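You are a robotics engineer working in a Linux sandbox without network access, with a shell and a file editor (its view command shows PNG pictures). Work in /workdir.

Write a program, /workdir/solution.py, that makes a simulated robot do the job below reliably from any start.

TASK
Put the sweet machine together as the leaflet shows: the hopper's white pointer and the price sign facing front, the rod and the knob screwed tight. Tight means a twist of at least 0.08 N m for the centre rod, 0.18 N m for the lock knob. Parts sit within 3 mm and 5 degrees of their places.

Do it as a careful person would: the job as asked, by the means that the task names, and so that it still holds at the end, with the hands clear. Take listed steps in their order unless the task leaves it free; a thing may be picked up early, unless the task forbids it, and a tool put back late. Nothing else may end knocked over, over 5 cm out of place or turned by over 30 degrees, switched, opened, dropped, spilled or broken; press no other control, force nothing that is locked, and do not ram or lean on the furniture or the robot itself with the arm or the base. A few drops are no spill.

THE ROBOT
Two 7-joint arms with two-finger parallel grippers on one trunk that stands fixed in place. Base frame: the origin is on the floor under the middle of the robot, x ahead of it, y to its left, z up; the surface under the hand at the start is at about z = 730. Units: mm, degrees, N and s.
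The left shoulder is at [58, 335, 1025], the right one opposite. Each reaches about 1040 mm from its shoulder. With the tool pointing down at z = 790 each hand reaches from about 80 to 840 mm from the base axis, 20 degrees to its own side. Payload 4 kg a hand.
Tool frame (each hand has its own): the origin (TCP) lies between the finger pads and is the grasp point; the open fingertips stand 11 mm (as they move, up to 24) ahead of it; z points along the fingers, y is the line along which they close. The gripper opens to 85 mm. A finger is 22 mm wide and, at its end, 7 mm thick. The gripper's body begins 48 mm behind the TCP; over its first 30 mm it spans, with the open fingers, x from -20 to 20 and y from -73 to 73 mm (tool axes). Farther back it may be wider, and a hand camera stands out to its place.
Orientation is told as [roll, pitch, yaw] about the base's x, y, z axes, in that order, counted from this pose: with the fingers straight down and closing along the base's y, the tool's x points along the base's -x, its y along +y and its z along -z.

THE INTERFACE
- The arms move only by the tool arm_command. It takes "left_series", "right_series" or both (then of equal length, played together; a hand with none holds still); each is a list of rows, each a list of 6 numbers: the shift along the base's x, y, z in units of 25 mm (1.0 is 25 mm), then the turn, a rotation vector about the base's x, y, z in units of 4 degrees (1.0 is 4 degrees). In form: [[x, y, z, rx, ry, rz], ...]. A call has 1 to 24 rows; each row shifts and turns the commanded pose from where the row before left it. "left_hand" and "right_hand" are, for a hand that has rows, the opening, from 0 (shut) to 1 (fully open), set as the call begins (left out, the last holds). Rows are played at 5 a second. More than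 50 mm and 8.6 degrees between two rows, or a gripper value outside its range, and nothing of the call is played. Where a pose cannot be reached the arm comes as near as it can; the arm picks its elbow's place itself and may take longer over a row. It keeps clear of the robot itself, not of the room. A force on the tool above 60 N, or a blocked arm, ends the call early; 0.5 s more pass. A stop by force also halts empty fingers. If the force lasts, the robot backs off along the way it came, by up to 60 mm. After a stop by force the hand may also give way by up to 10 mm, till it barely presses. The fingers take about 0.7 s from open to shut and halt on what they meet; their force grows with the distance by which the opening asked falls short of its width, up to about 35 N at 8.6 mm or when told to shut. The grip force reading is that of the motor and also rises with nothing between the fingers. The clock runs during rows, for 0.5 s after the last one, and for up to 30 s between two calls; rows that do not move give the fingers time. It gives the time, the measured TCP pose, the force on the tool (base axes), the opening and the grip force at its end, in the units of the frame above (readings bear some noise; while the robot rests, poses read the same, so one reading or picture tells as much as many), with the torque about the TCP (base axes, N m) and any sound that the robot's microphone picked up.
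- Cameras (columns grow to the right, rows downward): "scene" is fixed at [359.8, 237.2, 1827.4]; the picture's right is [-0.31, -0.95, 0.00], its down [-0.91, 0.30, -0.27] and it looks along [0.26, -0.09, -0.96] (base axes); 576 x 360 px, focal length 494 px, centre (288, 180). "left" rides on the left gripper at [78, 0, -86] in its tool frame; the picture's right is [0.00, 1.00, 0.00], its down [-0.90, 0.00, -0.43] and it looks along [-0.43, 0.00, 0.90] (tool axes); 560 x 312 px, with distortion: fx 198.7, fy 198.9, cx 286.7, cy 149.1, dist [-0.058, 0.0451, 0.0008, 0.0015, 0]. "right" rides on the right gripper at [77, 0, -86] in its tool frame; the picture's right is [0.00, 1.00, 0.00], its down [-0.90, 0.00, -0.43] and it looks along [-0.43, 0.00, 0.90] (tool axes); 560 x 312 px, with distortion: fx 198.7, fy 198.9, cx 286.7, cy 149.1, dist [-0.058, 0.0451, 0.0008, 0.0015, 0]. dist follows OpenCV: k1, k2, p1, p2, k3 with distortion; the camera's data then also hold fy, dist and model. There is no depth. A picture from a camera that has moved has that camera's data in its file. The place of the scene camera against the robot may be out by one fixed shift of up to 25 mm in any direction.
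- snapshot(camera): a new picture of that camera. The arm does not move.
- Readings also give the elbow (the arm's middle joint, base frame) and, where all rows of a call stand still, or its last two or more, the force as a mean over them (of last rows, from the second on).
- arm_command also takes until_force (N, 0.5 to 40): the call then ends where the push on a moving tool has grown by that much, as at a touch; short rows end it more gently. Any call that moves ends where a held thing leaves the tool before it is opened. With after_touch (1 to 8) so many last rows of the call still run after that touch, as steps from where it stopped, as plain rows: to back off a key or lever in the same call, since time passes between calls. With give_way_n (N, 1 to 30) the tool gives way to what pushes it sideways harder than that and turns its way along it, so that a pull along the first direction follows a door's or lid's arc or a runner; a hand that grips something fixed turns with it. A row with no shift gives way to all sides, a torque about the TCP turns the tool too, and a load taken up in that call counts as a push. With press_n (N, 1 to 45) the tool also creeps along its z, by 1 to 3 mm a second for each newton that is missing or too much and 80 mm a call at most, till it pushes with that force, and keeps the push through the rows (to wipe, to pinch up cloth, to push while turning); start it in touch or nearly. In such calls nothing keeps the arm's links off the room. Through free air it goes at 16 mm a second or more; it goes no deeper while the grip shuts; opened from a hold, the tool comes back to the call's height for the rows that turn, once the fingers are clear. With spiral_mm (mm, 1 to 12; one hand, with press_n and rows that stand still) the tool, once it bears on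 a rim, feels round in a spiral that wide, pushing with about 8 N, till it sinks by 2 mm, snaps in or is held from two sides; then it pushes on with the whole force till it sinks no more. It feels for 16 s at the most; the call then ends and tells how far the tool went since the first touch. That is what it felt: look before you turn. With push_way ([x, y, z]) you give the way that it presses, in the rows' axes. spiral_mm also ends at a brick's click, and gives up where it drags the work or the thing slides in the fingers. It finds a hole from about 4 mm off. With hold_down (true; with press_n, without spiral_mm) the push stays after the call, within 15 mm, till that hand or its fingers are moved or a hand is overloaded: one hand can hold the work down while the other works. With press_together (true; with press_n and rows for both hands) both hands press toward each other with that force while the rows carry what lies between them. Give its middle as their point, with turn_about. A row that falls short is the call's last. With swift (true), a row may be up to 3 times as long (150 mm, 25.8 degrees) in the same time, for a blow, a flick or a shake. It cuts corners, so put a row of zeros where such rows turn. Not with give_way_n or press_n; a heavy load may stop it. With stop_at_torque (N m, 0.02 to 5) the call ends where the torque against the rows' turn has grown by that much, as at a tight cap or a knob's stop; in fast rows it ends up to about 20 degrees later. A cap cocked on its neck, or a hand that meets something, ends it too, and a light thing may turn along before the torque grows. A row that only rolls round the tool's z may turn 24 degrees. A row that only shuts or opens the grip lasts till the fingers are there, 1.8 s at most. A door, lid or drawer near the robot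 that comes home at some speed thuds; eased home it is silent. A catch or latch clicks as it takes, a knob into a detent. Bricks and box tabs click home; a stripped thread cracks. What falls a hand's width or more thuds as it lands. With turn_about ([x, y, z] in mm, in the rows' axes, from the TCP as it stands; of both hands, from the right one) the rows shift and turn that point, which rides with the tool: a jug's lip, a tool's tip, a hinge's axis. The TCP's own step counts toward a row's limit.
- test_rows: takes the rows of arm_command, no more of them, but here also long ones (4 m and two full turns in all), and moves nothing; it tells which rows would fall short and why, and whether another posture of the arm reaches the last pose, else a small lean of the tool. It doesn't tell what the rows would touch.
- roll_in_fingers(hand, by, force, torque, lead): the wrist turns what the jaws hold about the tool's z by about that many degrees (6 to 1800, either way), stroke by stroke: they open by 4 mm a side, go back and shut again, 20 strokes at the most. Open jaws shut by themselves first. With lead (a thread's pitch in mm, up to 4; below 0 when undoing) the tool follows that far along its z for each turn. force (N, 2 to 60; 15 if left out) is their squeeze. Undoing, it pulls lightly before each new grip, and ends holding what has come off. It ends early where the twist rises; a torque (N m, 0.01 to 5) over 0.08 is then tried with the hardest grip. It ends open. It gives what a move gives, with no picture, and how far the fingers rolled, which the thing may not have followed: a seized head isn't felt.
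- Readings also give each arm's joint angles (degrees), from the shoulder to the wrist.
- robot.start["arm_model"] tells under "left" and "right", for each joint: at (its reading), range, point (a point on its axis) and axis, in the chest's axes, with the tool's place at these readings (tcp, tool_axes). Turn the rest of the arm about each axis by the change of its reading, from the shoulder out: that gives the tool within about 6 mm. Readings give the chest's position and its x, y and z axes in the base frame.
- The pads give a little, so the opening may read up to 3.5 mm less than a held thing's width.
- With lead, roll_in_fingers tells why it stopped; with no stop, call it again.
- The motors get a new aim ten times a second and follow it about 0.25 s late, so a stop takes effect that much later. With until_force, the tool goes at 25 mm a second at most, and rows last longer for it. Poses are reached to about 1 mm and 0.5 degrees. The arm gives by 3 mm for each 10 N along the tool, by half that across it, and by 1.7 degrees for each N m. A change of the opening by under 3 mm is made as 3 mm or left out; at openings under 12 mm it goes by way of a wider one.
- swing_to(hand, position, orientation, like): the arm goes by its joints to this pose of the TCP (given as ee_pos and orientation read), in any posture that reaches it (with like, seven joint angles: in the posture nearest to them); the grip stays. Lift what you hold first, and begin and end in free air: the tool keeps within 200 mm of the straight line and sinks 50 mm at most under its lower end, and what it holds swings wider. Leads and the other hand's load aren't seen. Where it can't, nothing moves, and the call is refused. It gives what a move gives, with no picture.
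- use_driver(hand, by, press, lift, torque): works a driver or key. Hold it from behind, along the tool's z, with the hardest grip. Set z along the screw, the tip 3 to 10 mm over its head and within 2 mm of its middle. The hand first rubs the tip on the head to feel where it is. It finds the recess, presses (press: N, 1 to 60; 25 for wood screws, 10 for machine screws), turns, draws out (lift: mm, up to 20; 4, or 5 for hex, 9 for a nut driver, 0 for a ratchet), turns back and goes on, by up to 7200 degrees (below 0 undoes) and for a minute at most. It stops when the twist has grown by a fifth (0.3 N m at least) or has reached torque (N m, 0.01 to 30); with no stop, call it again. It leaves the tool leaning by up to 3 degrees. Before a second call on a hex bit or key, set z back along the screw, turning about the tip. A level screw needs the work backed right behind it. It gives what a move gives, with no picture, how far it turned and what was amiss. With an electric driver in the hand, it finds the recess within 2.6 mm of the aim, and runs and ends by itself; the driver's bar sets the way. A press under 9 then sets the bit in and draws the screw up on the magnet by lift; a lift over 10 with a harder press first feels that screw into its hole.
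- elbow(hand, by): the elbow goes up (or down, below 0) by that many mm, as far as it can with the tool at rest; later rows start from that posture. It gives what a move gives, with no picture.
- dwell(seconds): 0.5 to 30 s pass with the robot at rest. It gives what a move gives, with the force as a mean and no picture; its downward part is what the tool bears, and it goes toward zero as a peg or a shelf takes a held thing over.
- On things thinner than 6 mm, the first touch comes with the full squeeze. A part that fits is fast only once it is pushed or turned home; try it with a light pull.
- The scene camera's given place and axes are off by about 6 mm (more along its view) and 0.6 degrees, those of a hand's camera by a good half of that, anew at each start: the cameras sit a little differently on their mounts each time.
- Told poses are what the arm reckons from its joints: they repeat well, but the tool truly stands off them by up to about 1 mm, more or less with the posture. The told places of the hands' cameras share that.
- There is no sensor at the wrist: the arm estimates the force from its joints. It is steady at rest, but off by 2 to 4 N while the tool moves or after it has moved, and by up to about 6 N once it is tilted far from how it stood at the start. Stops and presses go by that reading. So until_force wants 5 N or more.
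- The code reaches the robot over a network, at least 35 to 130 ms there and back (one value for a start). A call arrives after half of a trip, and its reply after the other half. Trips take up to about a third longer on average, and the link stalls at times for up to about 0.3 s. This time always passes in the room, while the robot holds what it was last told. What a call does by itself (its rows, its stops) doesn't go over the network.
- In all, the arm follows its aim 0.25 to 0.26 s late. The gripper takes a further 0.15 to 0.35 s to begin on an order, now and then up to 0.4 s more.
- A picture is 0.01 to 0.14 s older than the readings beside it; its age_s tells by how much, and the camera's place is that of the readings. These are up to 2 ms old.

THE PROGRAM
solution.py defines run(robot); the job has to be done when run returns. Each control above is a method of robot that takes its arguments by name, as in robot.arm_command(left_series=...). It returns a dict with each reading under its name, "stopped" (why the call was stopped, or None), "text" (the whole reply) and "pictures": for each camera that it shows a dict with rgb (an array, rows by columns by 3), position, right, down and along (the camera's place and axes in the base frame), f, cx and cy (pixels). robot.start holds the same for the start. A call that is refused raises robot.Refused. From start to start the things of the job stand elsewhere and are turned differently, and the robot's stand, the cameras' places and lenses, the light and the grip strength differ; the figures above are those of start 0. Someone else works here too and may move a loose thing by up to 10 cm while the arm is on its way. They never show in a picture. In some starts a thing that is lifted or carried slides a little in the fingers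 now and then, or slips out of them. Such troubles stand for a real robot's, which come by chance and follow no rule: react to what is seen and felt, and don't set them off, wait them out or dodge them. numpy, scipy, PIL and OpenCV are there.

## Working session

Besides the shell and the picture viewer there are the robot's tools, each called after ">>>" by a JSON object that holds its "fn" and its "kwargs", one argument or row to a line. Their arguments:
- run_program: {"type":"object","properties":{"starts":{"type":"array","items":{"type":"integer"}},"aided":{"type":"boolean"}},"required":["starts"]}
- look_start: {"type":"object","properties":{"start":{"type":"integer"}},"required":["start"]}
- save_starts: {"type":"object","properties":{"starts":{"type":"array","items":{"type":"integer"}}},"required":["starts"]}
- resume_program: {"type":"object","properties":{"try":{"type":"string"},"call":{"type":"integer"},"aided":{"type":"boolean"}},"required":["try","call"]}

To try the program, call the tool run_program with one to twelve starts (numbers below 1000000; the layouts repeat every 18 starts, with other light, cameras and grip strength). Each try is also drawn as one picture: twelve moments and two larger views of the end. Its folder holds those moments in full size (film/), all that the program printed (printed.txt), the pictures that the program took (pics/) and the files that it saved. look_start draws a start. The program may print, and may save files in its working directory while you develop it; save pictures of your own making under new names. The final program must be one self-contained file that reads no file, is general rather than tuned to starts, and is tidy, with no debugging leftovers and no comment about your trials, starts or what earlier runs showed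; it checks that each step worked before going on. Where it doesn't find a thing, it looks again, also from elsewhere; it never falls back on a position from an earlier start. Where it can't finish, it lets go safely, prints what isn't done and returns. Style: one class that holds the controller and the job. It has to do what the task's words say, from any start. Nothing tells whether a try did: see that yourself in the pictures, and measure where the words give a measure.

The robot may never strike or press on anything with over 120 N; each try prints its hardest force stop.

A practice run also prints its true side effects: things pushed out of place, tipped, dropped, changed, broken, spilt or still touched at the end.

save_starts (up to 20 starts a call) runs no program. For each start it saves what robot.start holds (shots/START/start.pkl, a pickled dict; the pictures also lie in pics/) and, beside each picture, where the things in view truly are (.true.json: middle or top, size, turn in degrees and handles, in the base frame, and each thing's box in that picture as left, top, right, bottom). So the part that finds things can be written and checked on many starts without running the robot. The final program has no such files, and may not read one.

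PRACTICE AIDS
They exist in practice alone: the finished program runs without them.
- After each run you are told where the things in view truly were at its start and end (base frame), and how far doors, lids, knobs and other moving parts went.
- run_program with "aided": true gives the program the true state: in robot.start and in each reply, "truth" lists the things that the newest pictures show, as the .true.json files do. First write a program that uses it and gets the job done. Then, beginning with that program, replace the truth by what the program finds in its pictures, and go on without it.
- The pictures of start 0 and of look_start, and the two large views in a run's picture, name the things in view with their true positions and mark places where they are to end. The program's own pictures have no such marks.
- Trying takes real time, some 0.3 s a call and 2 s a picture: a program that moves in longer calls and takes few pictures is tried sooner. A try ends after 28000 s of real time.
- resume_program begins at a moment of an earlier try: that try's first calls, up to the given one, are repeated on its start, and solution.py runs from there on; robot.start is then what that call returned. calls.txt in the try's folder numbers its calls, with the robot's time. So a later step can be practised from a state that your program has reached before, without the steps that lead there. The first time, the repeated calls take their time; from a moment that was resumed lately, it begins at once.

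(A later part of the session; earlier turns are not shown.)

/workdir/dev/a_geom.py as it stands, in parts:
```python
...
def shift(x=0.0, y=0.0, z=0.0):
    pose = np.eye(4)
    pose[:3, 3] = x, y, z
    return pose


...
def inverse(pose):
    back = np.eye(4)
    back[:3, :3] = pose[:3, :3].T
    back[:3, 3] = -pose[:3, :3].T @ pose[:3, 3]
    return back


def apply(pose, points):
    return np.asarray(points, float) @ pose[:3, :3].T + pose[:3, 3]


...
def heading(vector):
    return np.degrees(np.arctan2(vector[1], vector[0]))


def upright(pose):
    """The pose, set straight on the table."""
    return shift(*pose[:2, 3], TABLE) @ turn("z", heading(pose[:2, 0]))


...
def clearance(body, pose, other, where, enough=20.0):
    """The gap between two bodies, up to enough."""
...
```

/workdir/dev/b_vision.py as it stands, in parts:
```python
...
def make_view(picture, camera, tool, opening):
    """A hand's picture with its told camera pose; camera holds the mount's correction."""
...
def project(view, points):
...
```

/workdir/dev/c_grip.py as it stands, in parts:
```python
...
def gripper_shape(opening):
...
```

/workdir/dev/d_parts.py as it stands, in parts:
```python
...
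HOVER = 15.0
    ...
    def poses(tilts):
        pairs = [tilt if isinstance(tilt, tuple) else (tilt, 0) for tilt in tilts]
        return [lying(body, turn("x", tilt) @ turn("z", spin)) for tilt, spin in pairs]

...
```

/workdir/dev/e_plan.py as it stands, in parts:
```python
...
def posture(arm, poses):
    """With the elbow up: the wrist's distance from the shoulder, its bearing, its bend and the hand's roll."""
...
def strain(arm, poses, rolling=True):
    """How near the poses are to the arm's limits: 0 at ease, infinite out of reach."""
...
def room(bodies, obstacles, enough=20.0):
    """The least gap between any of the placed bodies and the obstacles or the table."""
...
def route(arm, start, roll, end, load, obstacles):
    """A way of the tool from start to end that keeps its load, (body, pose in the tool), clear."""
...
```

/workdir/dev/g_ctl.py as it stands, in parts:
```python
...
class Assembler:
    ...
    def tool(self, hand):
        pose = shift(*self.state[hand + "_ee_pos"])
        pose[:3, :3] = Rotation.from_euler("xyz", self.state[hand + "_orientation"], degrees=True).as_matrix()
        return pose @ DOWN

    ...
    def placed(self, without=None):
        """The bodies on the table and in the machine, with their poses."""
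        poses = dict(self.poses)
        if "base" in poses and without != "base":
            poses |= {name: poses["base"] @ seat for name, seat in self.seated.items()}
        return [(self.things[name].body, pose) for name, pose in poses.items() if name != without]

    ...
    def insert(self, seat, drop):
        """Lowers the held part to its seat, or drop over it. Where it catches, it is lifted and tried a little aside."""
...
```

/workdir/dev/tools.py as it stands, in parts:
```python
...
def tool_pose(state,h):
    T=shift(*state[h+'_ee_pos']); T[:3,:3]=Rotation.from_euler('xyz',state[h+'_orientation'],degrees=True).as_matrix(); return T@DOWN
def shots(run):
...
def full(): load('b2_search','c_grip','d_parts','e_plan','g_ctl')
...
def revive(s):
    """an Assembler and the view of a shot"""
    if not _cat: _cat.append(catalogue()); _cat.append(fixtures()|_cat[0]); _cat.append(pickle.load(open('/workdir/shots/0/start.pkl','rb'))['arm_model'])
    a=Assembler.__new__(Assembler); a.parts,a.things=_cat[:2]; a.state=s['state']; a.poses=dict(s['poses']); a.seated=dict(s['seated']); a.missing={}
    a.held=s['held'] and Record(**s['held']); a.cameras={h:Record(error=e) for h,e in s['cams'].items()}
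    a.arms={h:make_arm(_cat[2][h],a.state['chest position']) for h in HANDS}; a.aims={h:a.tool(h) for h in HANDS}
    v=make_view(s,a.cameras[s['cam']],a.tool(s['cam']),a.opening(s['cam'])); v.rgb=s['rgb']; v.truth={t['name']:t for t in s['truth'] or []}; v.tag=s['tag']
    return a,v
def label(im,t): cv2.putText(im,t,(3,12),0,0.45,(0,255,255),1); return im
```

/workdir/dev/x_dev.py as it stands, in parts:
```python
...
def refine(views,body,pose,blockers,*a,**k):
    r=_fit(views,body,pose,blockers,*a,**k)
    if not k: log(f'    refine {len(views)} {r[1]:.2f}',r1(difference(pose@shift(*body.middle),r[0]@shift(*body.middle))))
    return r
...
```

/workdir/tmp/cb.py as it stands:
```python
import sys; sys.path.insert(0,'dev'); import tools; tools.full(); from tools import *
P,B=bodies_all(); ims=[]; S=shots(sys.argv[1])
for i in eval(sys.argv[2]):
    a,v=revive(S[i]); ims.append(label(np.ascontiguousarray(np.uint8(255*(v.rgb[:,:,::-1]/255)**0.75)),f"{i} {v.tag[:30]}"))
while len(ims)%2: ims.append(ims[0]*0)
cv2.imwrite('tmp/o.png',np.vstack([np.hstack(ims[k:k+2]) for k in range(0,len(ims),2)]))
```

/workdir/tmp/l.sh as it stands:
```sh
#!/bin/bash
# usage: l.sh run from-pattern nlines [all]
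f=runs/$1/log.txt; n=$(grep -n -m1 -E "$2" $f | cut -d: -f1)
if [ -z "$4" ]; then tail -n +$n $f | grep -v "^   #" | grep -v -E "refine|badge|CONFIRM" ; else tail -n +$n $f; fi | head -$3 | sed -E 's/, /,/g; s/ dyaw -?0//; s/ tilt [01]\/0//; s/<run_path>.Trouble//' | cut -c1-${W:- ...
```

```bash
cd /workdir; export OMP_NUM_THREADS=1; python3 tmp/cb.py 023_start23 "(49,50,51,52)"; cat > tmp/t1.py <<'E'
import sys; sys.path.insert(0,'dev'); import tools; tools.full(); from tools import *
S=shots('023_start23'); a,v=revive(S[50]); p=a.parts['coin box']
for ang in p.turns:
    tgt=shift(z=p.entry+HOVER)@a.poses['base']@p.seat@inverse(a.held.offset)
    print('target',tgt[:3,3],'z axis',tgt[:3,2],'x',tgt[:3,0],posture(a.arms['right'],tgt),strain(a.arms['right'],tgt))
print('base',a.poses['base'][:3,3],'leaflet',a.poses['leaflet'][:3,3],heading(a.poses['leaflet'][:2,0]))
print('tool at 50',a.tool('right')[:3,3],a.tool('right')[:3,2])
start=tgt.copy(); a2,_=revive(S[49]); start=a2.tool('right').copy(); start[:3,3]=[594.6,-337,926.6]
load=[(gripper_shape(65),np.eye(4)),(p.body,a.held.offset)]
R=route(a.arms['right'],start,-98*a.arms['right'].roll_sign,tgt,load,a.placed())
for x in R[-14:]: print(x[:3,3],np.round(posture(a.arms['right'],x)[0]),[round(room([(b,x@o)],a.placed(),50),1) for b,o in load])
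for i in (50,51): print({k:(t['centre'],t['tilt'],t['yaw']) for k,t in revive(S[i])[1].truth.items() if k in('coin box','sweet machine base')})
E
python3 tmp/t1.py
```

```text
target [755.63  85.58 927.1 ] z axis [ 0.42 -0.01 -0.91] x [ 0.91 -0.02  0.42] (np.float64(728.3053779242958), np.float64(36.9566380307823), np.float64(75.82676681456432), np.float64(-39.580205434626286)) inf
base [718.72  86.48 730.25] leaflet [938.3    6.79 730.15] -78.56583366563042
tool at 50 [741.1  69.6 961. ] [ 0.44 -0.01 -0.9 ]Traceback (most recent call last):
  File "/workdir/tmp/t1.py", line 11, in <module>
    for x in R[-14:]: print(x[:3,3],np.round(posture(a.arms['right'],x)[0]),[round(room([(b,x@o)],a.placed(),50),1) for b,o in load])
             ~^^^^^^
TypeError: 'NoneType' object is not subscriptable
```

View /workdir/tmp/o.png

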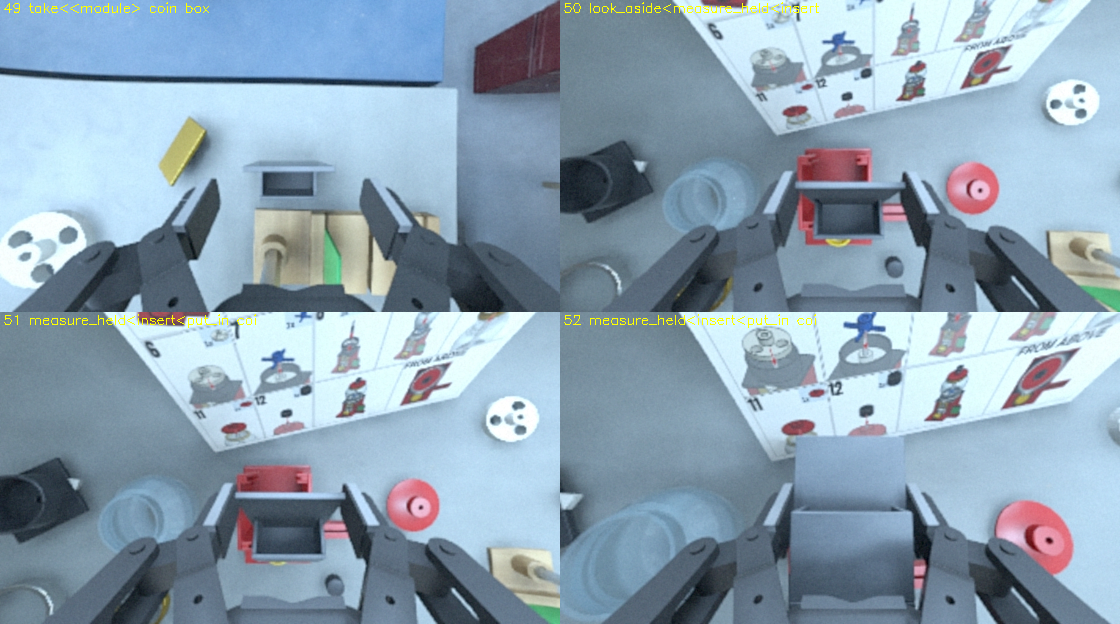

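```bash
cd /workdir; F='s/ \| seen off/|seen/; s/err.*dyaw/ dyaw/; s/(hopper|domed lid|price sign|coin plate) //; s/ F \[.*//'; W=200 tmp/l.sh 023_start24 "PLAN hopper" 400 | grep -E "LOWER|MEASURE|TROUBLE|PLAN|CHECK" | sed -E "$F" | head -22;echo ...; W=200 tmp/l.sh 023_start24 "does not go in" 400 | grep -E "LOWER|MEASURE|TROUBLE|PLAN|CHECK" | sed -E "$F" | head -8; echo; W=200 tmp/l.sh 023_start20 "PLAN domed" 400 | grep -E "LOWER|MEASURE|TROUBLE|PLAN|CHECK" | sed -E "$F" | head -22; echo; W=190 tmp/l.sh 023_start21 "PLAN coin plate" 75 all | grep -v -E "refine|PIC|badge|CONFIRM<" | sed -E 's/ M\[[^]]*\]//; s/ q=.*\]//' | head -34
```

```text
PLAN left legs 1  w 5.4 call 383
  MEASURE 0.76 step [-0.8,0.7,-0.1,0.9,3.2,-0.1] err [-0.8,-0.1,0.5] tilt 3/4|seen [0.1,-1.1,76.1,2.4,-2.4,0.2] TRUE off [1.3,0.5,75.6] yaw -1 tilt 4
  LOWER left 51.1 tried [0.7,0.1,51.1,0.1,-0.2,0.3]
  LOWER left 50.3 tried [0.7,-0.8,50.4,-0.1,0.3,-1.1]
  MEASURE 0.76 step [-0.2,-0.0,0.2,0.2,0.3,0.4] err [-0.0,-0.0,0.5] tilt 0/1|seen [1.7,-0.5,54.0,0.4,0.1,-1.6] TRUE off [2.3,0.6,53.6] yaw -2 tilt 1
  LOWER left 50.2 tried [0.5,-0.5,50.3,0.0,0.1,1.4]
  LOWER left 50.4 tried [0.8,-0.1,50.5,0.1,0.1,-0.9]
  LOWER left 51.0 tried [0.8,0.9,51.1,0.2,0.0,1.7]
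  LOWER left 50.6 tried [1.6,0.3,50.5,-0.3,0.2,-0.2]
  LOWER left 50.9 tried [-0.5,0.5,51.0,0.3,-0.3,0.3]
  MEASURE 0.69 step [-0.3,0.2,-0.3,0.1,-0.1,0.1] err [-0.5,0.2,0.1] tilt 0/1|seen [-0.5,0.4,54.7,0.2,-0.2,0.1] TRUE off [0.2,1.5,54.6] yaw 0 tilt 1
  LOWER left 49.9 tried [0.3,0.2,50.0,0.1,0.2,-0.9]
  LOWER left 6.7 tried [1.1,-0.5,6.8,-0.0,0.1,1.6]
  LOWER left 6.8 tried [1.0,-0.5,6.7,-0.2,0.1,3.0]
  LOWER left 6.5 tried [1.1,-0.1,6.8,0.4,0.0,0.3]
  LOWER left 6.3 tried [0.4,-1.7,6.4,0.1,0.1,1.3]
  MEASURE 0.72 step [0.2,-0.0,0.3,0.2,-0.1,0.4]  dyaw 1 tilt 0/1|seen [0.7,-1.0,9.9,0.3,0.3,0.6] TRUE off [1.1,-1.0,9.6] yaw 1 tilt 1
  LOWER left 6.5 tried [1.8,0.2,6.4,-0.2,-0.1,1.8]
  LOWER left 6.4 tried [1.2,-1.0,6.4,-0.1,0.1,0.2]
  LOWER left 5.7 tried [0.4,0.4,6.0,0.3,0.3,1.6]
  LOWER left 6.6 tried [1.7,-1.0,6.7,0.1,0.0,2.6]
  LOWER left 5.1 tried [-0.2,-0.6,5.1,0.0,-0.1,1.1]
...
TROUBLE : it does not go in
  LOWER left -0.1 tried [-488.1,59.4,-89.1,-0.0,-0.0,50.8]
PLAN left legs 1  w 5.4 call 646
  MEASURE 0.71 step [-0.1,0.5,-1.0,1.0,0.1,-0.5] err [0.3,-0.1,-1.0] tilt 1/2|seen [-0.6,-0.7,77.6,1.0,0.5,1.1] TRUE off [-0.9,-1.1,78.6] yaw 1 tilt 2
  LOWER left -0.1 tried [0.5,-0.1,-0.3,-0.2,-0.1,0.0]
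  MEASURE 0.76 step [-0.0,0.2,-0.2,0.2,0.0,-0.1] err [-0.3,-0.1,-0.5]|seen [0.4,0.3,-0.1,-0.0,-0.1,-0.1] TRUE off [-0.0,-0.1,0.6] yaw 0 tilt 0
  MEASURE 0.77 step [0.3,0.2,0.0,-0.4,0.2,-0.1] err [-0.2,-0.1,0.6]|seen [0.3,-0.0,0.3,-0.4,0.2,-0.0] TRUE off [-0.0,-0.1,-0.4] yaw 0 tilt 0
CHECK True TRUE off [-0.0,-0.1,-0.4] yaw 0 tilt 0

PLAN right legs 1  w 31.2 call 777
  MEASURE 0.70 step [-0.2,-0.0,-0.1,0.1,-1.1,0.0] err [0.4,0.4,-0.7]|seen [1.1,0.9,53.6,-0.7,-1.0,74.8] TRUE off [2.6,0.6,54.0] yaw 130 tilt 0
  LOWER left 3.4 tried [-0.0,-0.1,3.4,0.0,-0.2,74.7]
  LOWER left 4.0 tried [-1.3,-0.8,4.0,-0.1,-0.1,74.6]
  MEASURE 0.66 step [2.0,-0.1,0.2,0.4,-4.8,0.2] err [0.4,0.9,0.0] tilt 5/4|seen [-1.9,-1.3,7.1,-2.4,-4.7,75.0] TRUE off [0.6,-0.3,7.0] yaw 129 tilt 4
  LOWER left 5.5 tried [-0.3,0.2,5.5,-0.2,-0.0,75.0]
  LOWER left 5.3 tried [-0.4,-0.1,5.3,0.2,0.5,74.9]
  LOWER left 6.2 tried [-0.1,-0.1,6.2,0.1,0.2,74.8]
  LOWER left 8.8 tried [-0.1,0.1,8.8,0.5,0.4,74.8]
  LOWER left 8.6 tried [0.2,0.2,8.6,0.0,-0.1,75.0]
  MEASURE 0.70 step [0.1,0.1,-0.0,0.2,-0.4,0.1] err [0.2,0.9,-0.6]|seen [0.0,0.6,11.6,-0.2,-0.3,75.5] TRUE off [1.6,0.6,12.0] yaw 128 tilt 0
  LOWER left 9.5 tried [0.1,0.1,9.5,0.1,0.2,75.2]
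  LOWER left 3.4 tried [-0.6,-0.2,3.4,0.1,0.2,75.0]
  LOWER left 5.5 tried [0.6,0.1,5.5,0.2,0.4,75.3]
  LOWER left 4.9 tried [0.8,0.3,4.8,-0.1,-0.3,74.9]
  LOWER left 3.9 tried [-1.6,0.5,3.9,0.4,-0.0,74.7]
  MEASURE 0.77 step [0.7,0.3,0.2,-0.2,0.3,-0.0] err [0.6,0.1,-0.6] tilt 1/2|seen [-2.2,-0.0,7.5,0.5,0.5,74.4] TRUE off [-0.4,-0.3,8.0] yaw 124 tilt 2
  LOWER left 3.6 tried [0.8,0.2,3.6,0.0,0.2,75.1]
  LOWER left 3.4 tried [1.2,-0.0,3.4,-0.0,0.1,75.0]
  MEASURE 0.74 step [1.1,0.0,0.0,0.2,0.1,0.1] err [1.2,0.4,0.6] tilt 0/1|seen [-0.2,-0.3,3.5,-0.2,0.3,75.0] TRUE off [2.6,-0.4,3.0] yaw 121 tilt 1
  MEASURE 0.74 step [-0.3,-0.6,0.2,-0.7,-0.3,-0.0] err [0.7,0.6,0.4]|seen [-0.1,-0.6,0.6,-0.5,-0.7,75.0] TRUE off [2.6,-0.4,0.0] yaw 120 tilt 0
CHECK True TRUE off [2.6,-0.4,0.0] yaw 120 tilt 0

PLAN coin plate right legs 2  w 65 call 312
   #313 t=540.2 r arm_c n=21  -> [611.6,-290.0,853.2] F[1.1,0.1,-2.1] o=85.2  
   #314 t=544.8 r arm_c n=20  -> [556.3,-438.9,834.7] F[2.0,-1.2,-2.9] o=85.2  
   #315 t=547.4 r elbow n=0 {'hand': 'right','by': 200} -> [556.4,-439.2,834.5] F[2.0,-0.8,-2.4] o=85.2  {'right hand out of reach,approached as 
  CONFIRM coin plate err [0.7,-0.3,-0.7] dyaw -1 tilt 126/126
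   #318 t=549.4 r arm_c n=1 {'right_hand': 1.0} -> [556.2,-439.1,834.3] F[2.0,-0.8,-2.4] o=85.2  
   #319 t=552.8 r arm_c n=14 {'until_force': 10} -> [554.8,-443.2,781.5] F[2.4,0.1,-0.6] o=85.2  
  CONFIRM coin plate err [0.9,0.2,-0.7] tilt 126/126
   #322 t=554.8 r arm_c n=1  -> [555.0,-443.0,780.4] F[2.1,0.1,-0.6] o=85.2  
   #324 t=556.7 r arm_c n=1  -> [555.6,-442.0,781.9] F[1.0,0.0,-3.7] o=85.2  
   #326 t=561.0 r arm_c n=13 {'until_force': 8} -> [552.3,-444.3,757.6] F[0.2,1.4,-3.5] o=85.2  
   #328 t=563.0 r arm_c n=1  -> [553.4,-444.8,756.4] F[1.4,-0.6,-0.3] o=85.2  
   #330 t=565.3 r arm_c n=1 {'right_hand': 0.61} -> [553.5,-445.0,755.4] F[2.4,1.0,-1.9] o=64.8  
   #331 t=567.9 r arm_c n=10 {'until_force': 25} -> [553.2,-444.8,796.2] F[0.5,-0.1,-5.3] o=64.8  
PLAN coin plate left legs 2 HANDOVER w 65 call 331
   #332 t=570.0 r arm_c n=7  -> [567.4,-397.2,869.5] F[0.0,1.5,-4.0] o=64.8  
   #333 t=574.4 r arm_c n=19  -> [515.4,-45.7,869.6] F[4.0,1.0,-2.8] o=64.8  
   #334 t=579.8 r elbow n=0 {'hand': 'right','by': 200} -> [515.4,-45.7,869.6] F[2.0,2.1,-6.1] o=64.8  {'right hand out of reach,approached a
  REVIEW [0.1,-0.4,-0.1,-0.1,-1.4,0.2] err [1.1,1.2,0.5] tilt 51/52
   #337 t=584.6 l arm_c n=15  -> [550.6,53.4,909.3] F[2.6,0.5,-0.2] o=85.2  
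  CONFIRM coin plate err [0.4,0.5,0.7] dyaw 1 tilt 51/52
   #340 t=586.7 l arm_c n=1 {'left_hand': 1.0} -> [550.7,53.4,909.3] F[3.0,0.3,-0.8] o=85.2  
   #341 t=590.0 l arm_c n=14 {'until_force': 10} -> [534.2,6.2,888.1] F[2.4,1.7,0.4] o=85.2  
  CONFIRM coin plate err [-0.1,-0.8,0.4] dyaw 1 tilt 50/52
   #344 t=592.1 l arm_c n=1  -> [532.9,3.4,888.2] F[0.4,-0.6,2.8] o=85.2  
   #346 t=596.5 l arm_c n=13 {'until_force': 8} -> [524.4,-17.5,878.1] F[2.0,2.7,2.3] o=85.2  
   #348 t=598.4 l arm_c n=1  -> [525.6,-18.0,877.9] F[1.9,2.2,1.1] o=85.2  
   #350 t=605.1 l arm_c n=1 {'left_hand': 0.61} -> [525.6,-17.6,878.1] F[1.3,2.8,1.5] o=78.0  
TROUBLE : the fingers miss it
   #352 t=607.3 l arm_c n=1 {'left_hand': 1.0} -> [525.6,-17.9,878.1] F[1.9,1.1,-0.5] o=85.2  
   #353 t=610.3 l arm_c n=12 {'until_force': 15} -> [543.4,33.9,903.4] F[2.7,2.1,-1.4] o=85.2  
   #354 t=611.9 l arm_c n=4  -> [543.3,33.3,980.3] F[0.2,1.8,0.7] o=85.2  
   #356 t=615.5 r arm_c n=10 {'until_force': 12} -> [515.7,-46.1,909.8] F[2.5,1.4,-5.5] o=64.8  
PLAN coin plate left legs 2 HANDOVER w 65 call 356
```

```bash
cd /workdir; W=200 tmp/l.sh 023_start23 "PLAN price sign" 60 all | grep -v -E "refine|PIC|badge|CONFIRM" | sed -E 's/ M\[[^]]*\]//; s/ q=[^]]*\]//' | sed -n 14,40p
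```

```text
   #626 t=985.0 r arm_c n=1 {'right_hand': 0.16} -> [661.1,2.5,835.6] F[-1.8,-0.3,2.9] o=14.1  
   #627 t=988.2 r arm_c n=13 {'until_force': 15} -> [661.4,-8.4,894.5] F[-1.1,1.1,0.8] o=14.1  
   #628 t=989.8 r arm_c n=5  -> [660.8,-8.4,979.6] F[-1.5,1.7,1.7] o=14.1  
   #629 t=991.8 r arm_c n=7  -> [627.2,-54.7,978.9] F[0.5,2.8,3.0] o=14.1  
   #630 t=993.4 r arm_c n=1 {'right_hand': 1.0} -> [627.3,-54.7,978.7] F[0.5,2.6,2.8] o=85.3  
   #633 t=999.4 r arm_c n=21  -> [648.3,-2.8,988.0] F[-1.4,1.4,3.8] o=85.3  
   #636 t=1004.6 r arm_c n=17  -> [602.0,39.2,978.0] F[-1.5,1.9,0.7] o=85.3  
  CAND price sign [(0.2,[669,7,739],91),(0.18,[669,8,734],89),(0.16,[651,9,755],140),(0.12,[660,7,796],1)]
   #639 t=1014.1 r arm_c n=21  -> [642.8,7.0,878.8] F[-1.2,0.3,0.7] o=85.3  
   #642 t=1018.5 r arm_c n=13  -> [668.8,-20.7,878.6] F[0.2,1.8,0.8] o=85.3  
   #645 t=1022.9 r arm_c n=13  -> [647.1,6.8,880.4] F[-0.5,1.6,1.8] o=85.3  
  CAND price sign [(0.18,[683,8,740],90),(0.18,[662,7,796],1),(0.13,[645,11,755],142),(0.12,[694,8,740],78)]
   #648 t=1030.7 r arm_c n=13  -> [639.4,8.4,910.0] F[-0.4,3.7,0.6] o=85.3  
   #649 t=1033.6 r arm_c n=12  -> [633.0,9.6,934.9] F[0.9,-0.5,2.9] o=85.3  
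   #652 t=1038.0 r arm_c n=13  -> [660.0,-19.5,936.9] F[-1.8,1.3,-1.3] o=85.3  
   #655 t=1042.4 r arm_c n=13  -> [638.7,8.8,938.1] F[-1.5,0.2,2.4] o=85.3  
  CAND price sign [(0.19,[662,7,796],1),(0.16,[670,8,735],98),(0.16,[645,10,758],144),(0.1,[694,8,736],80)]
```

```bash
cd /workdir; W=260 tmp/l.sh 023_start23 "PLAN price sign" 42 all | grep -v -E "refine|PIC|badge|CONFIRM" | sed -E 's/ M\[[^]]*\]//; s/ q=[^]]*\]//' | sed -n 6,14p;  W=200 tmp/l.sh 023_start24 "PLAN hopper" 400 | grep -E "LOWER|MEASURE|TROUBLE|PLAN|CHECK" | sed -E 's/ \| seen off/|seen/; s/err.*dyaw/ dyaw/; s/hopper //' | sed -n 23,38p; grep -E "PIC.*coin plate" runs/023_start21/log.txt | head -9 | tr '\n' ' '; export OMP_NUM_THREADS=1; python3 tmp/cb.py 023_start21 "(77,78)"
```

```text
   #612 t=963.0 r arm_c n=14 {'until_force': 10} -> [551.0,-307.1,831.7] F[-0.7,-0.3,1.1] o=22.9  
   #615 t=965.0 r arm_c n=1  -> [551.3,-308.1,831.7] F[-1.5,0.5,2.1] o=22.9  
   #617 t=969.3 r arm_c n=13 {'until_force': 8} -> [551.3,-302.7,806.9] F[1.2,0.8,2.0] o=22.9  
   #619 t=971.2 r arm_c n=1  -> [550.6,-303.6,806.9] F[1.6,0.7,2.4] o=22.9  
   #621 t=973.5 r arm_c n=1 {'right_hand': 0.0} -> [550.8,-303.6,806.9] F[1.9,0.7,2.5] o=2.7  
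   #622 t=976.1 r arm_c n=10 {'until_force': 25} -> [550.7,-303.5,847.7] F[-0.2,0.8,-0.6] o=2.7  
   #623 t=981.6 r arm_c n=24  -> [661.1,2.5,835.6] F[-1.9,-0.3,2.9] o=0.0 stopped in row 24 (right hand): the held thing left the tool; the comm 
TROUBLE : it slipped from the fingers
   #626 t=985.0 r arm_c n=1 {'right_hand': 0.16} -> [661.1,2.5,835.6] F[-1.8,-0.3,2.9] o=14.1  
  MEASURE 0.72 step [-0.5,0.1,0.2,-0.2,1.0,0.2] err [-0.4,-0.0,0.1] tilt 1/1|seen [-0.4,-0.6,7.6,0.3,-1.0,1.4] TRUE off [0.4,-0.5,7.6] yaw 1 tilt 1
  LOWER left 6.1 tried [1.3,-0.4,6.2,-0.1,0.2,3.5] F [0.5,-0.6,-1.4]
  LOWER left 6.1 tried [0.1,-0.7,6.3,0.3,-0.3,2.6] F [4.2,-2.8,-1.9]
  LOWER left 5.9 tried [1.3,-0.7,5.8,-0.3,0.0,0.5] F [4.1,1.5,-1.4]
  LOWER left 5.8 tried [1.2,-0.6,5.9,0.1,-0.1,-1.0] F [1.8,2.5,-1.8]
  LOWER left 5.9 tried [1.4,-0.4,5.9,-0.1,0.1,0.8] F [0.6,1.7,-2.6]
  MEASURE 0.77 step [-0.2,0.3,-0.3,0.1,0.2,-0.2] err [-0.3,0.4,0.2]|seen [1.1,-0.4,9.6,0.0,-0.0,1.1] TRUE off [2.4,-0.4,9.6] yaw 0 tilt 0
  LOWER left 6.1 tried [1.0,0.7,6.1,-0.1,0.0,3.0] F [0.5,2.7,-2.6]
  LOWER left 6.2 tried [0.3,-0.0,6.3,0.1,0.2,-0.9] F [-0.8,-0.2,-0.6]
  LOWER left 6.2 tried [1.0,-0.9,6.3,0.1,0.0,5.1] F [0.7,-0.3,0.8]
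  LOWER left 6.1 tried [1.3,-0.6,6.1,-0.1,0.0,3.7] F [0.9,3.6,-0.8]
  LOWER left 6.0 tried [1.5,0.9,6.2,0.2,0.1,0.1] F [-0.2,4.2,-1.9]
  MEASURE 0.70 step [-0.1,-0.3,-0.2,-0.1,-0.1,-0.7] err [-0.2,0.4,-0.1]|seen [1.0,0.4,7.3,-0.3,0.1,0.7] TRUE off [1.0,0.0,7.6] yaw 1 tilt 0
  LOWER left 8.0 tried [0.9,-0.2,8.1,-0.0,0.1,0.8] F [0.3,0.5,-2.7]
TROUBLE : it does not go in
  LOWER left -0.1 tried [-488.1,59.4,-89.1,-0.0,-0.0,50.8] F [1.9,-0.8,1.5]
  PIC 20 right look_round<decide<survey coin plate   PIC 21 right look_round<decide<survey coin plate   PIC 22 right look_round<decide<survey coin plate   PIC 71 right take<<module> coin plate   PIC 72 right take<<module> coin plate   PIC 73 right review_grip<take coin plate   PIC 74 left take<<module> coin plate   PIC 75 left take<<module> coin plate   PIC 76 right review_grip<take coin plate 
```

View /workdir/tmp/o.png

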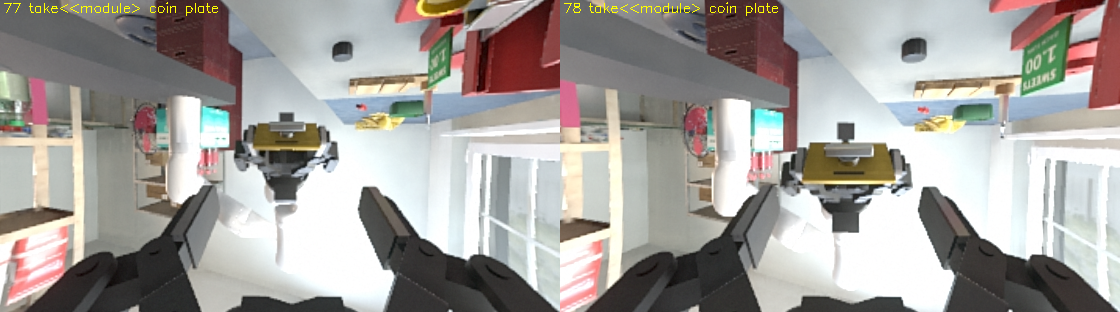

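```bash
cd /workdir; export OMP_NUM_THREADS=1; cat > tmp/t2.py <<'E'
import sys; sys.path.insert(0,'dev'); import tools; tools.full(); from tools import *
S=shots('023_start24'); ims=[]
for i in (92,95,94):
    a,v=revive(S[i]); t=v.truth['hopper']; x,y=np.int32(project(v,np.array(t['centre'],float)))
    r=60 if i!=94 else 130
    im=v.rgb[max(y-r,0):y+r,max(x-r,0):x+r,::-1]; im=np.uint8(255*(im/255)**0.55); ims.append(label(cv2.resize(im,(480,480),interpolation=cv2.INTER_CUBIC),str(i)))
    h=a.held; tool=a.poses['base']@a.parts['hopper'].seat@inverse(h.offset)
    print(i,'lean',np.degrees(np.arccos(-tool[2,2])),[ (n,round(clearance(gripper_shape(5),tool,b,p),1)) for n,(b,p) in zip(list(a.poses)+list(a.seated),a.placed()) if clearance(gripper_shape(5),tool,b,p)<20], apply(inverse(h.offset),[0,0,0]))
for i in (101,104):
    a,v=revive(S[i]); 
    if a.held: h=a.held; tool=a.poses['base']@a.parts['hopper'].seat@inverse(h.offset); print(i,'lean',np.degrees(np.arccos(-tool[2,2])),clearance(gripper_shape(5),tool,a.things['base'].body,a.poses['base']),apply(inverse(h.offset),[0,0,0]))
cv2.imwrite('tmp/o.png',np.hstack(ims))
E
python3 tmp/t2.py;  grep -E "^   #(4[3-4][0-9]) " runs/023_start24/log.txt | sed -E 's/, /,/g; s/ q=[^]]*\]//' | cut -c1-170 | tail -8
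```

```text
92 lean 11.798980114048431 [('base', np.float32(7.7)), ('coin plate', np.float32(15.1))] [ 16.46 -34.99  46.74]
95 lean 10.582416290027046 [('base', np.float32(7.2)), ('coin plate', np.float32(15.5))] [ 16.92 -34.3   46.77]
94 lean 10.582416290027046 [('base', np.float32(7.2)), ('coin plate', np.float32(15.5))] [ 16.92 -34.3   46.77]
104 lean 14.928131175368389 6.8846436 [ 16.07 -35.59  45.46]
   #436 t=784.2 l arm_c n=1  -> [595.4,-143.3,920.0] F[0.5,0.0,-2.8] M[-0.22,0.2,-0.23] o=5.8  
   #437 t=785.2 l arm_c n=1  -> [596.3,-145.4,918.7] F[-1.5,-0.8,-2.9] M[-0.03,0.35,-0.15] o=5.8  
   #439 t=787.1 l arm_c n=1  -> [596.4,-145.3,919.8] F[-1.8,-2.0,-2.6] M[0.11,0.29,-0.16] o=5.1  
   #441 t=790.2 l arm_c n=19 {'until_force': 6} -> [595.9,-145.3,916.7] F[-0.3,-1.4,0.6] M[0.09,0.16,-0.11] o=5.8 stopped in row 8 (left hand): the force on the tool chan
   #443 t=792.1 l arm_c n=1  -> [596.2,-144.9,919.6] F[-0.4,-1.7,-2.1] M[0.2,0.3,-0.33] o=5.8  
   #444 t=792.9 l arm_c n=1  -> [595.9,-144.6,919.1] F[-0.5,-1.5,-2.9] M[0.1,0.24,-0.29] o=5.8  
   #446 t=794.9 l arm_c n=1  -> [596.0,-144.9,919.6] F[-0.7,-0.7,-1.9] M[-0.03,0.04,-0.23] o=5.8  
   #448 t=798.1 l arm_c n=20 {'until_force': 6} -> [595.3,-145.3,916.2] F[-1.3,-0.4,-0.3] M[0.02,0.13,-0.01] o=5.8 stopped in row 8 (left hand): the force on the tool cha
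```

View /workdir/tmp/o.png

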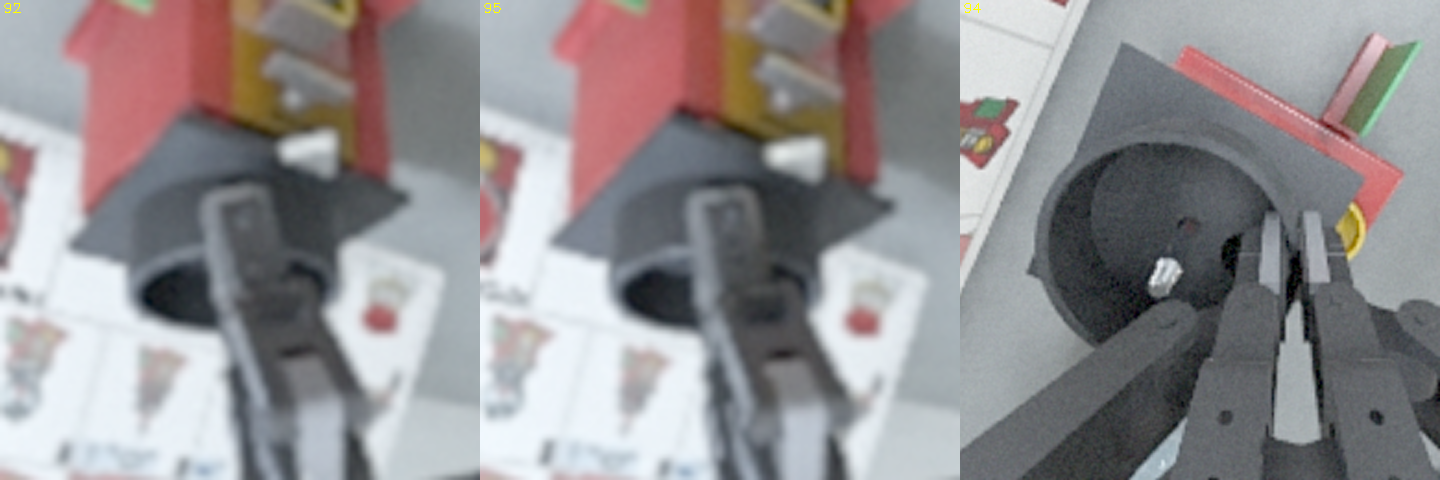

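```bash
cd /workdir; for f in runs/0*/log.txt; do s=$(grep -E "LOWER hopper" $f | sed -E 's/.*left (\S+) tried \[([^,]*), ([^,]*), [^,]*, ([^,]*), ([^,]*), ([^]]*)\].*/\1(\2,\3,\6)/' | tr '\n' ' ' | cut -c1-200); [ -n "$s" ] && echo "${f:5:11} $s"; done; python3 - <<'E'
import json
for c in ['scene','left']:
  for t in json.load(open(f'/workdir/shots/0/pics/000_{c}.true.json'))['things']:
    if t['name']=='hopper': print(t)
E
grep -l "INJECT hopper" runs/*/log.txt; grep -h -A3 "INJECT hopper" runs/02*/log.txt | grep -v "^   #" | head; grep -h "DECIDE hopper" runs/02[01]*/log.txt
```

```text
017_start0/ 2.7(-0.4,0.2,-0.0) 
017_start2/ -0.5(0.2,-0.3,0.1) 
017_start4/ 6.3(0.5,-0.2,-0.0) 0.5(0.4,-0.2,1.1) 
018_start0/ 1.2(-0.3,0.3,0.0) 
018_start2/ 0.5(0.1,-0.6,0.2) 
018_start5/ 50.6(-0.4,-1.0,-0.3) 6.7(-0.2,0.3,1.2) 6.7(-0.5,0.1,2.4) 0.7(-0.4,0.2,-0.2) 
019_start1/ 0.3(-0.0,0.0,-0.2) 
019_start5/ 6.4(-0.1,0.5,0.0) 6.9(-0.2,0.9,1.4) 7.8(0.1,1.1,-1.5) 6.9(-0.3,-0.0,-1.0) 6.8(-0.3,0.1,1.0) 7.7(-0.8,1.2,-0.1) 1.3(0.6,1.4,0.3) 
019_start9/ 0.1(0.2,0.6,-0.0) 
020_start4/ -1.0(-395.9,-18.6,-0.0) 
020_start7/ 0.2(-371.1,-75.1,0.2) 
021_start11 0.1(-107.8,-483.5,87.7) 
021_start11 0.1(41.4,404.9,-50.9) 
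021_start12 50.1(-0.0,0.2,0.2) 3.2(-0.1,-0.3,1.5) 6.1(-0.4,-0.4,3.1) 0.1(-0.8,-0.2,0.0) 
021_start12 -0.0(-0.3,-0.2,-0.0) 
023_start20 -0.4(-0.1,0.1,0.2) 
023_start21 -0.6(-392.3,-69.5,78.7) 48.9(0.2,-0.9,0.0) 6.0(-0.1,-0.9,1.4) 0.3(0.4,-0.8,-0.1) 
023_start24 51.1(0.7,0.1,0.3) 50.3(0.7,-0.8,-1.1) 50.2(0.5,-0.5,1.4) 50.4(0.8,-0.1,-0.9) 51.0(0.8,0.9,1.7) 50.6(1.6,0.3,-0.2) 50.9(-0.5,0.5,0.3) 49.9(0.3,0.2,-0.9) 6.7(1.1,-0.5,1.6) 6.8(1.0,-0.5,3.0) 6.5(1.1,-0.1
023_start25 0.3(0.5,-0.1,-0.0) 
{'name': 'hopper', 'centre': [788.0, 460.0, 750.0], 'size': [100.0, 114.0, 41.0], 'yaw': 103.0, 'tilt': 0, 'foot_top_z': [730.0, 771.0], 'box': [106, 148, 165, 207]}
{'name': 'hopper', 'centre': [788.0, 460.0, 750.0], 'size': [100.0, 114.0, 41.0], 'yaw': 103.0, 'tilt': 0, 'foot_top_z': [730.0, 771.0], 'box': [325, 208, 367, 246]}
runs/020_start4/log.txt
runs/020_start7/log.txt
INJECT hopper 67 44
TROUBLE <run_path>.Trouble: DROP
--
INJECT hopper 46 28
TROUBLE <run_path>.Trouble: DROP
DECIDE hopper True err [-0.2, -0.0, 0.2] dyaw 0 tilt 0/0
DECIDE hopper True err [-1.2, -0.3, 0.2] dyaw 0 tilt 0/0
DECIDE hopper True err [0.8, 0.1, 0.3] dyaw 0 tilt 0/0
DECIDE hopper True err [1.0, 0.8, 0.1] dyaw 0 tilt 0/0
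DECIDE hopper True err [0.3, -0.8, 0.3] dyaw -0 tilt 0/0
DECIDE hopper True err [-0.1, 0.2, 0.2] dyaw -0 tilt 0/0
DECIDE hopper True err [1.1, 0.1, 0.1] dyaw -0 tilt 0/0
DECIDE hopper True err [1.1, -0.7, 0.0] dyaw 0 tilt 0/0
DECIDE hopper True err [1.4, -0.8, 0.2] dyaw -0 tilt 0/0
DECIDE hopper True err [-0.4, -0.9, 0.3] dyaw -0 tilt 0/0
DECIDE hopper True err [0.1, -1.0, 0.2] dyaw 0 tilt 0/0
```

```bash
cd /workdir; export OMP_NUM_THREADS=1; cat > tmp/t3.py <<'E'
import sys; sys.path.insert(0,'dev'); import tools; tools.full(); from tools import *
for st in (20,21,22,23,24,25):
    S=shots(f'023_start{st}'); k=min(21,len(S)-1); a,_=revive(S[k]); 
    if st==22:
        a.poses['base']=upright(a.poses['base'])
    out=[]
    for s in S[:20]:
        v=make_view(s,a.cameras[s['cam']],tool_pose(s['state'],s['cam']),s['state'][s['cam']+'_opening'])
        out.append(round(refine([v],a.things['base'].body,a.poses['base'],(),(0.3,)*6,(1,0.8))[1],2))
    print(st,out[:12],out[12:],[ [t['centre'] for t in s['truth'] or [] if 'base' in t['name']] for s in S[11:16]] if st==22 else '')
E
python3 tmp/t3.py
```

```text
20 [0.72, 0.71, 0.0, 0.76, 0.76, 0.69, 0.78, 0.0, 0.0, 0.0, 0.77, 0.76] [0.8, 0.77, 0.78, 0.8, 0.75, 0.79, 0.76, 0.71] 
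21 [0.69, 0.64, 0.0, 0.0, 0.82, 0.73, 0.83, 0.0, 0.0, 0.76, 0.66, 0.76] [0.66, 0.75, 0.71, 0.74, 0.8, 0.78, 0.79, 0.77] 
22 [0.44, 0.36, 0.0, 0.0, 0.0, 0.43, 0.48, 0.0, 0.82, 0.68, 0.66, 0.69] [0.1, 0.15, 0.11, 0.12, 0.13, 0.12, 0.13, 0.11] [[[603.0, -96.0, 805.0]], [[571.0, -10.0, 805.0]], [[571.0, -10.0, 805.0]], [[571.0, -10.0, 805.0]], [[571.0, -10.0, 805.0]]]
23 [0.62, 0.67, 0.0, 0.65, 0.72, 0.72, 0.72, 0.0, 0.0, 0.0, 0.76, 0.73] [0.67, 0.73, 0.74, 0.75, 0.71, 0.68, 0.72, 0.69] 
24 [0.73, 0.69, 0.0, 0.0, 0.0, 0.78, 0.75, 0.0, 0.77, 0.64, 0.69, 0.72] [0.67, 0.75, 0.7, 0.72, 0.78, 0.73, 0.76, 0.68] 
25 [0.71, 0.69, 0.0, 0.0, 0.0, 0.79, 0.79, 0.0, 0.78, 0.67, 0.68, 0.7] [0.73, 0.75, 0.74, 0.76, 0.79, 0.75, 0.79, 0.69] 
```

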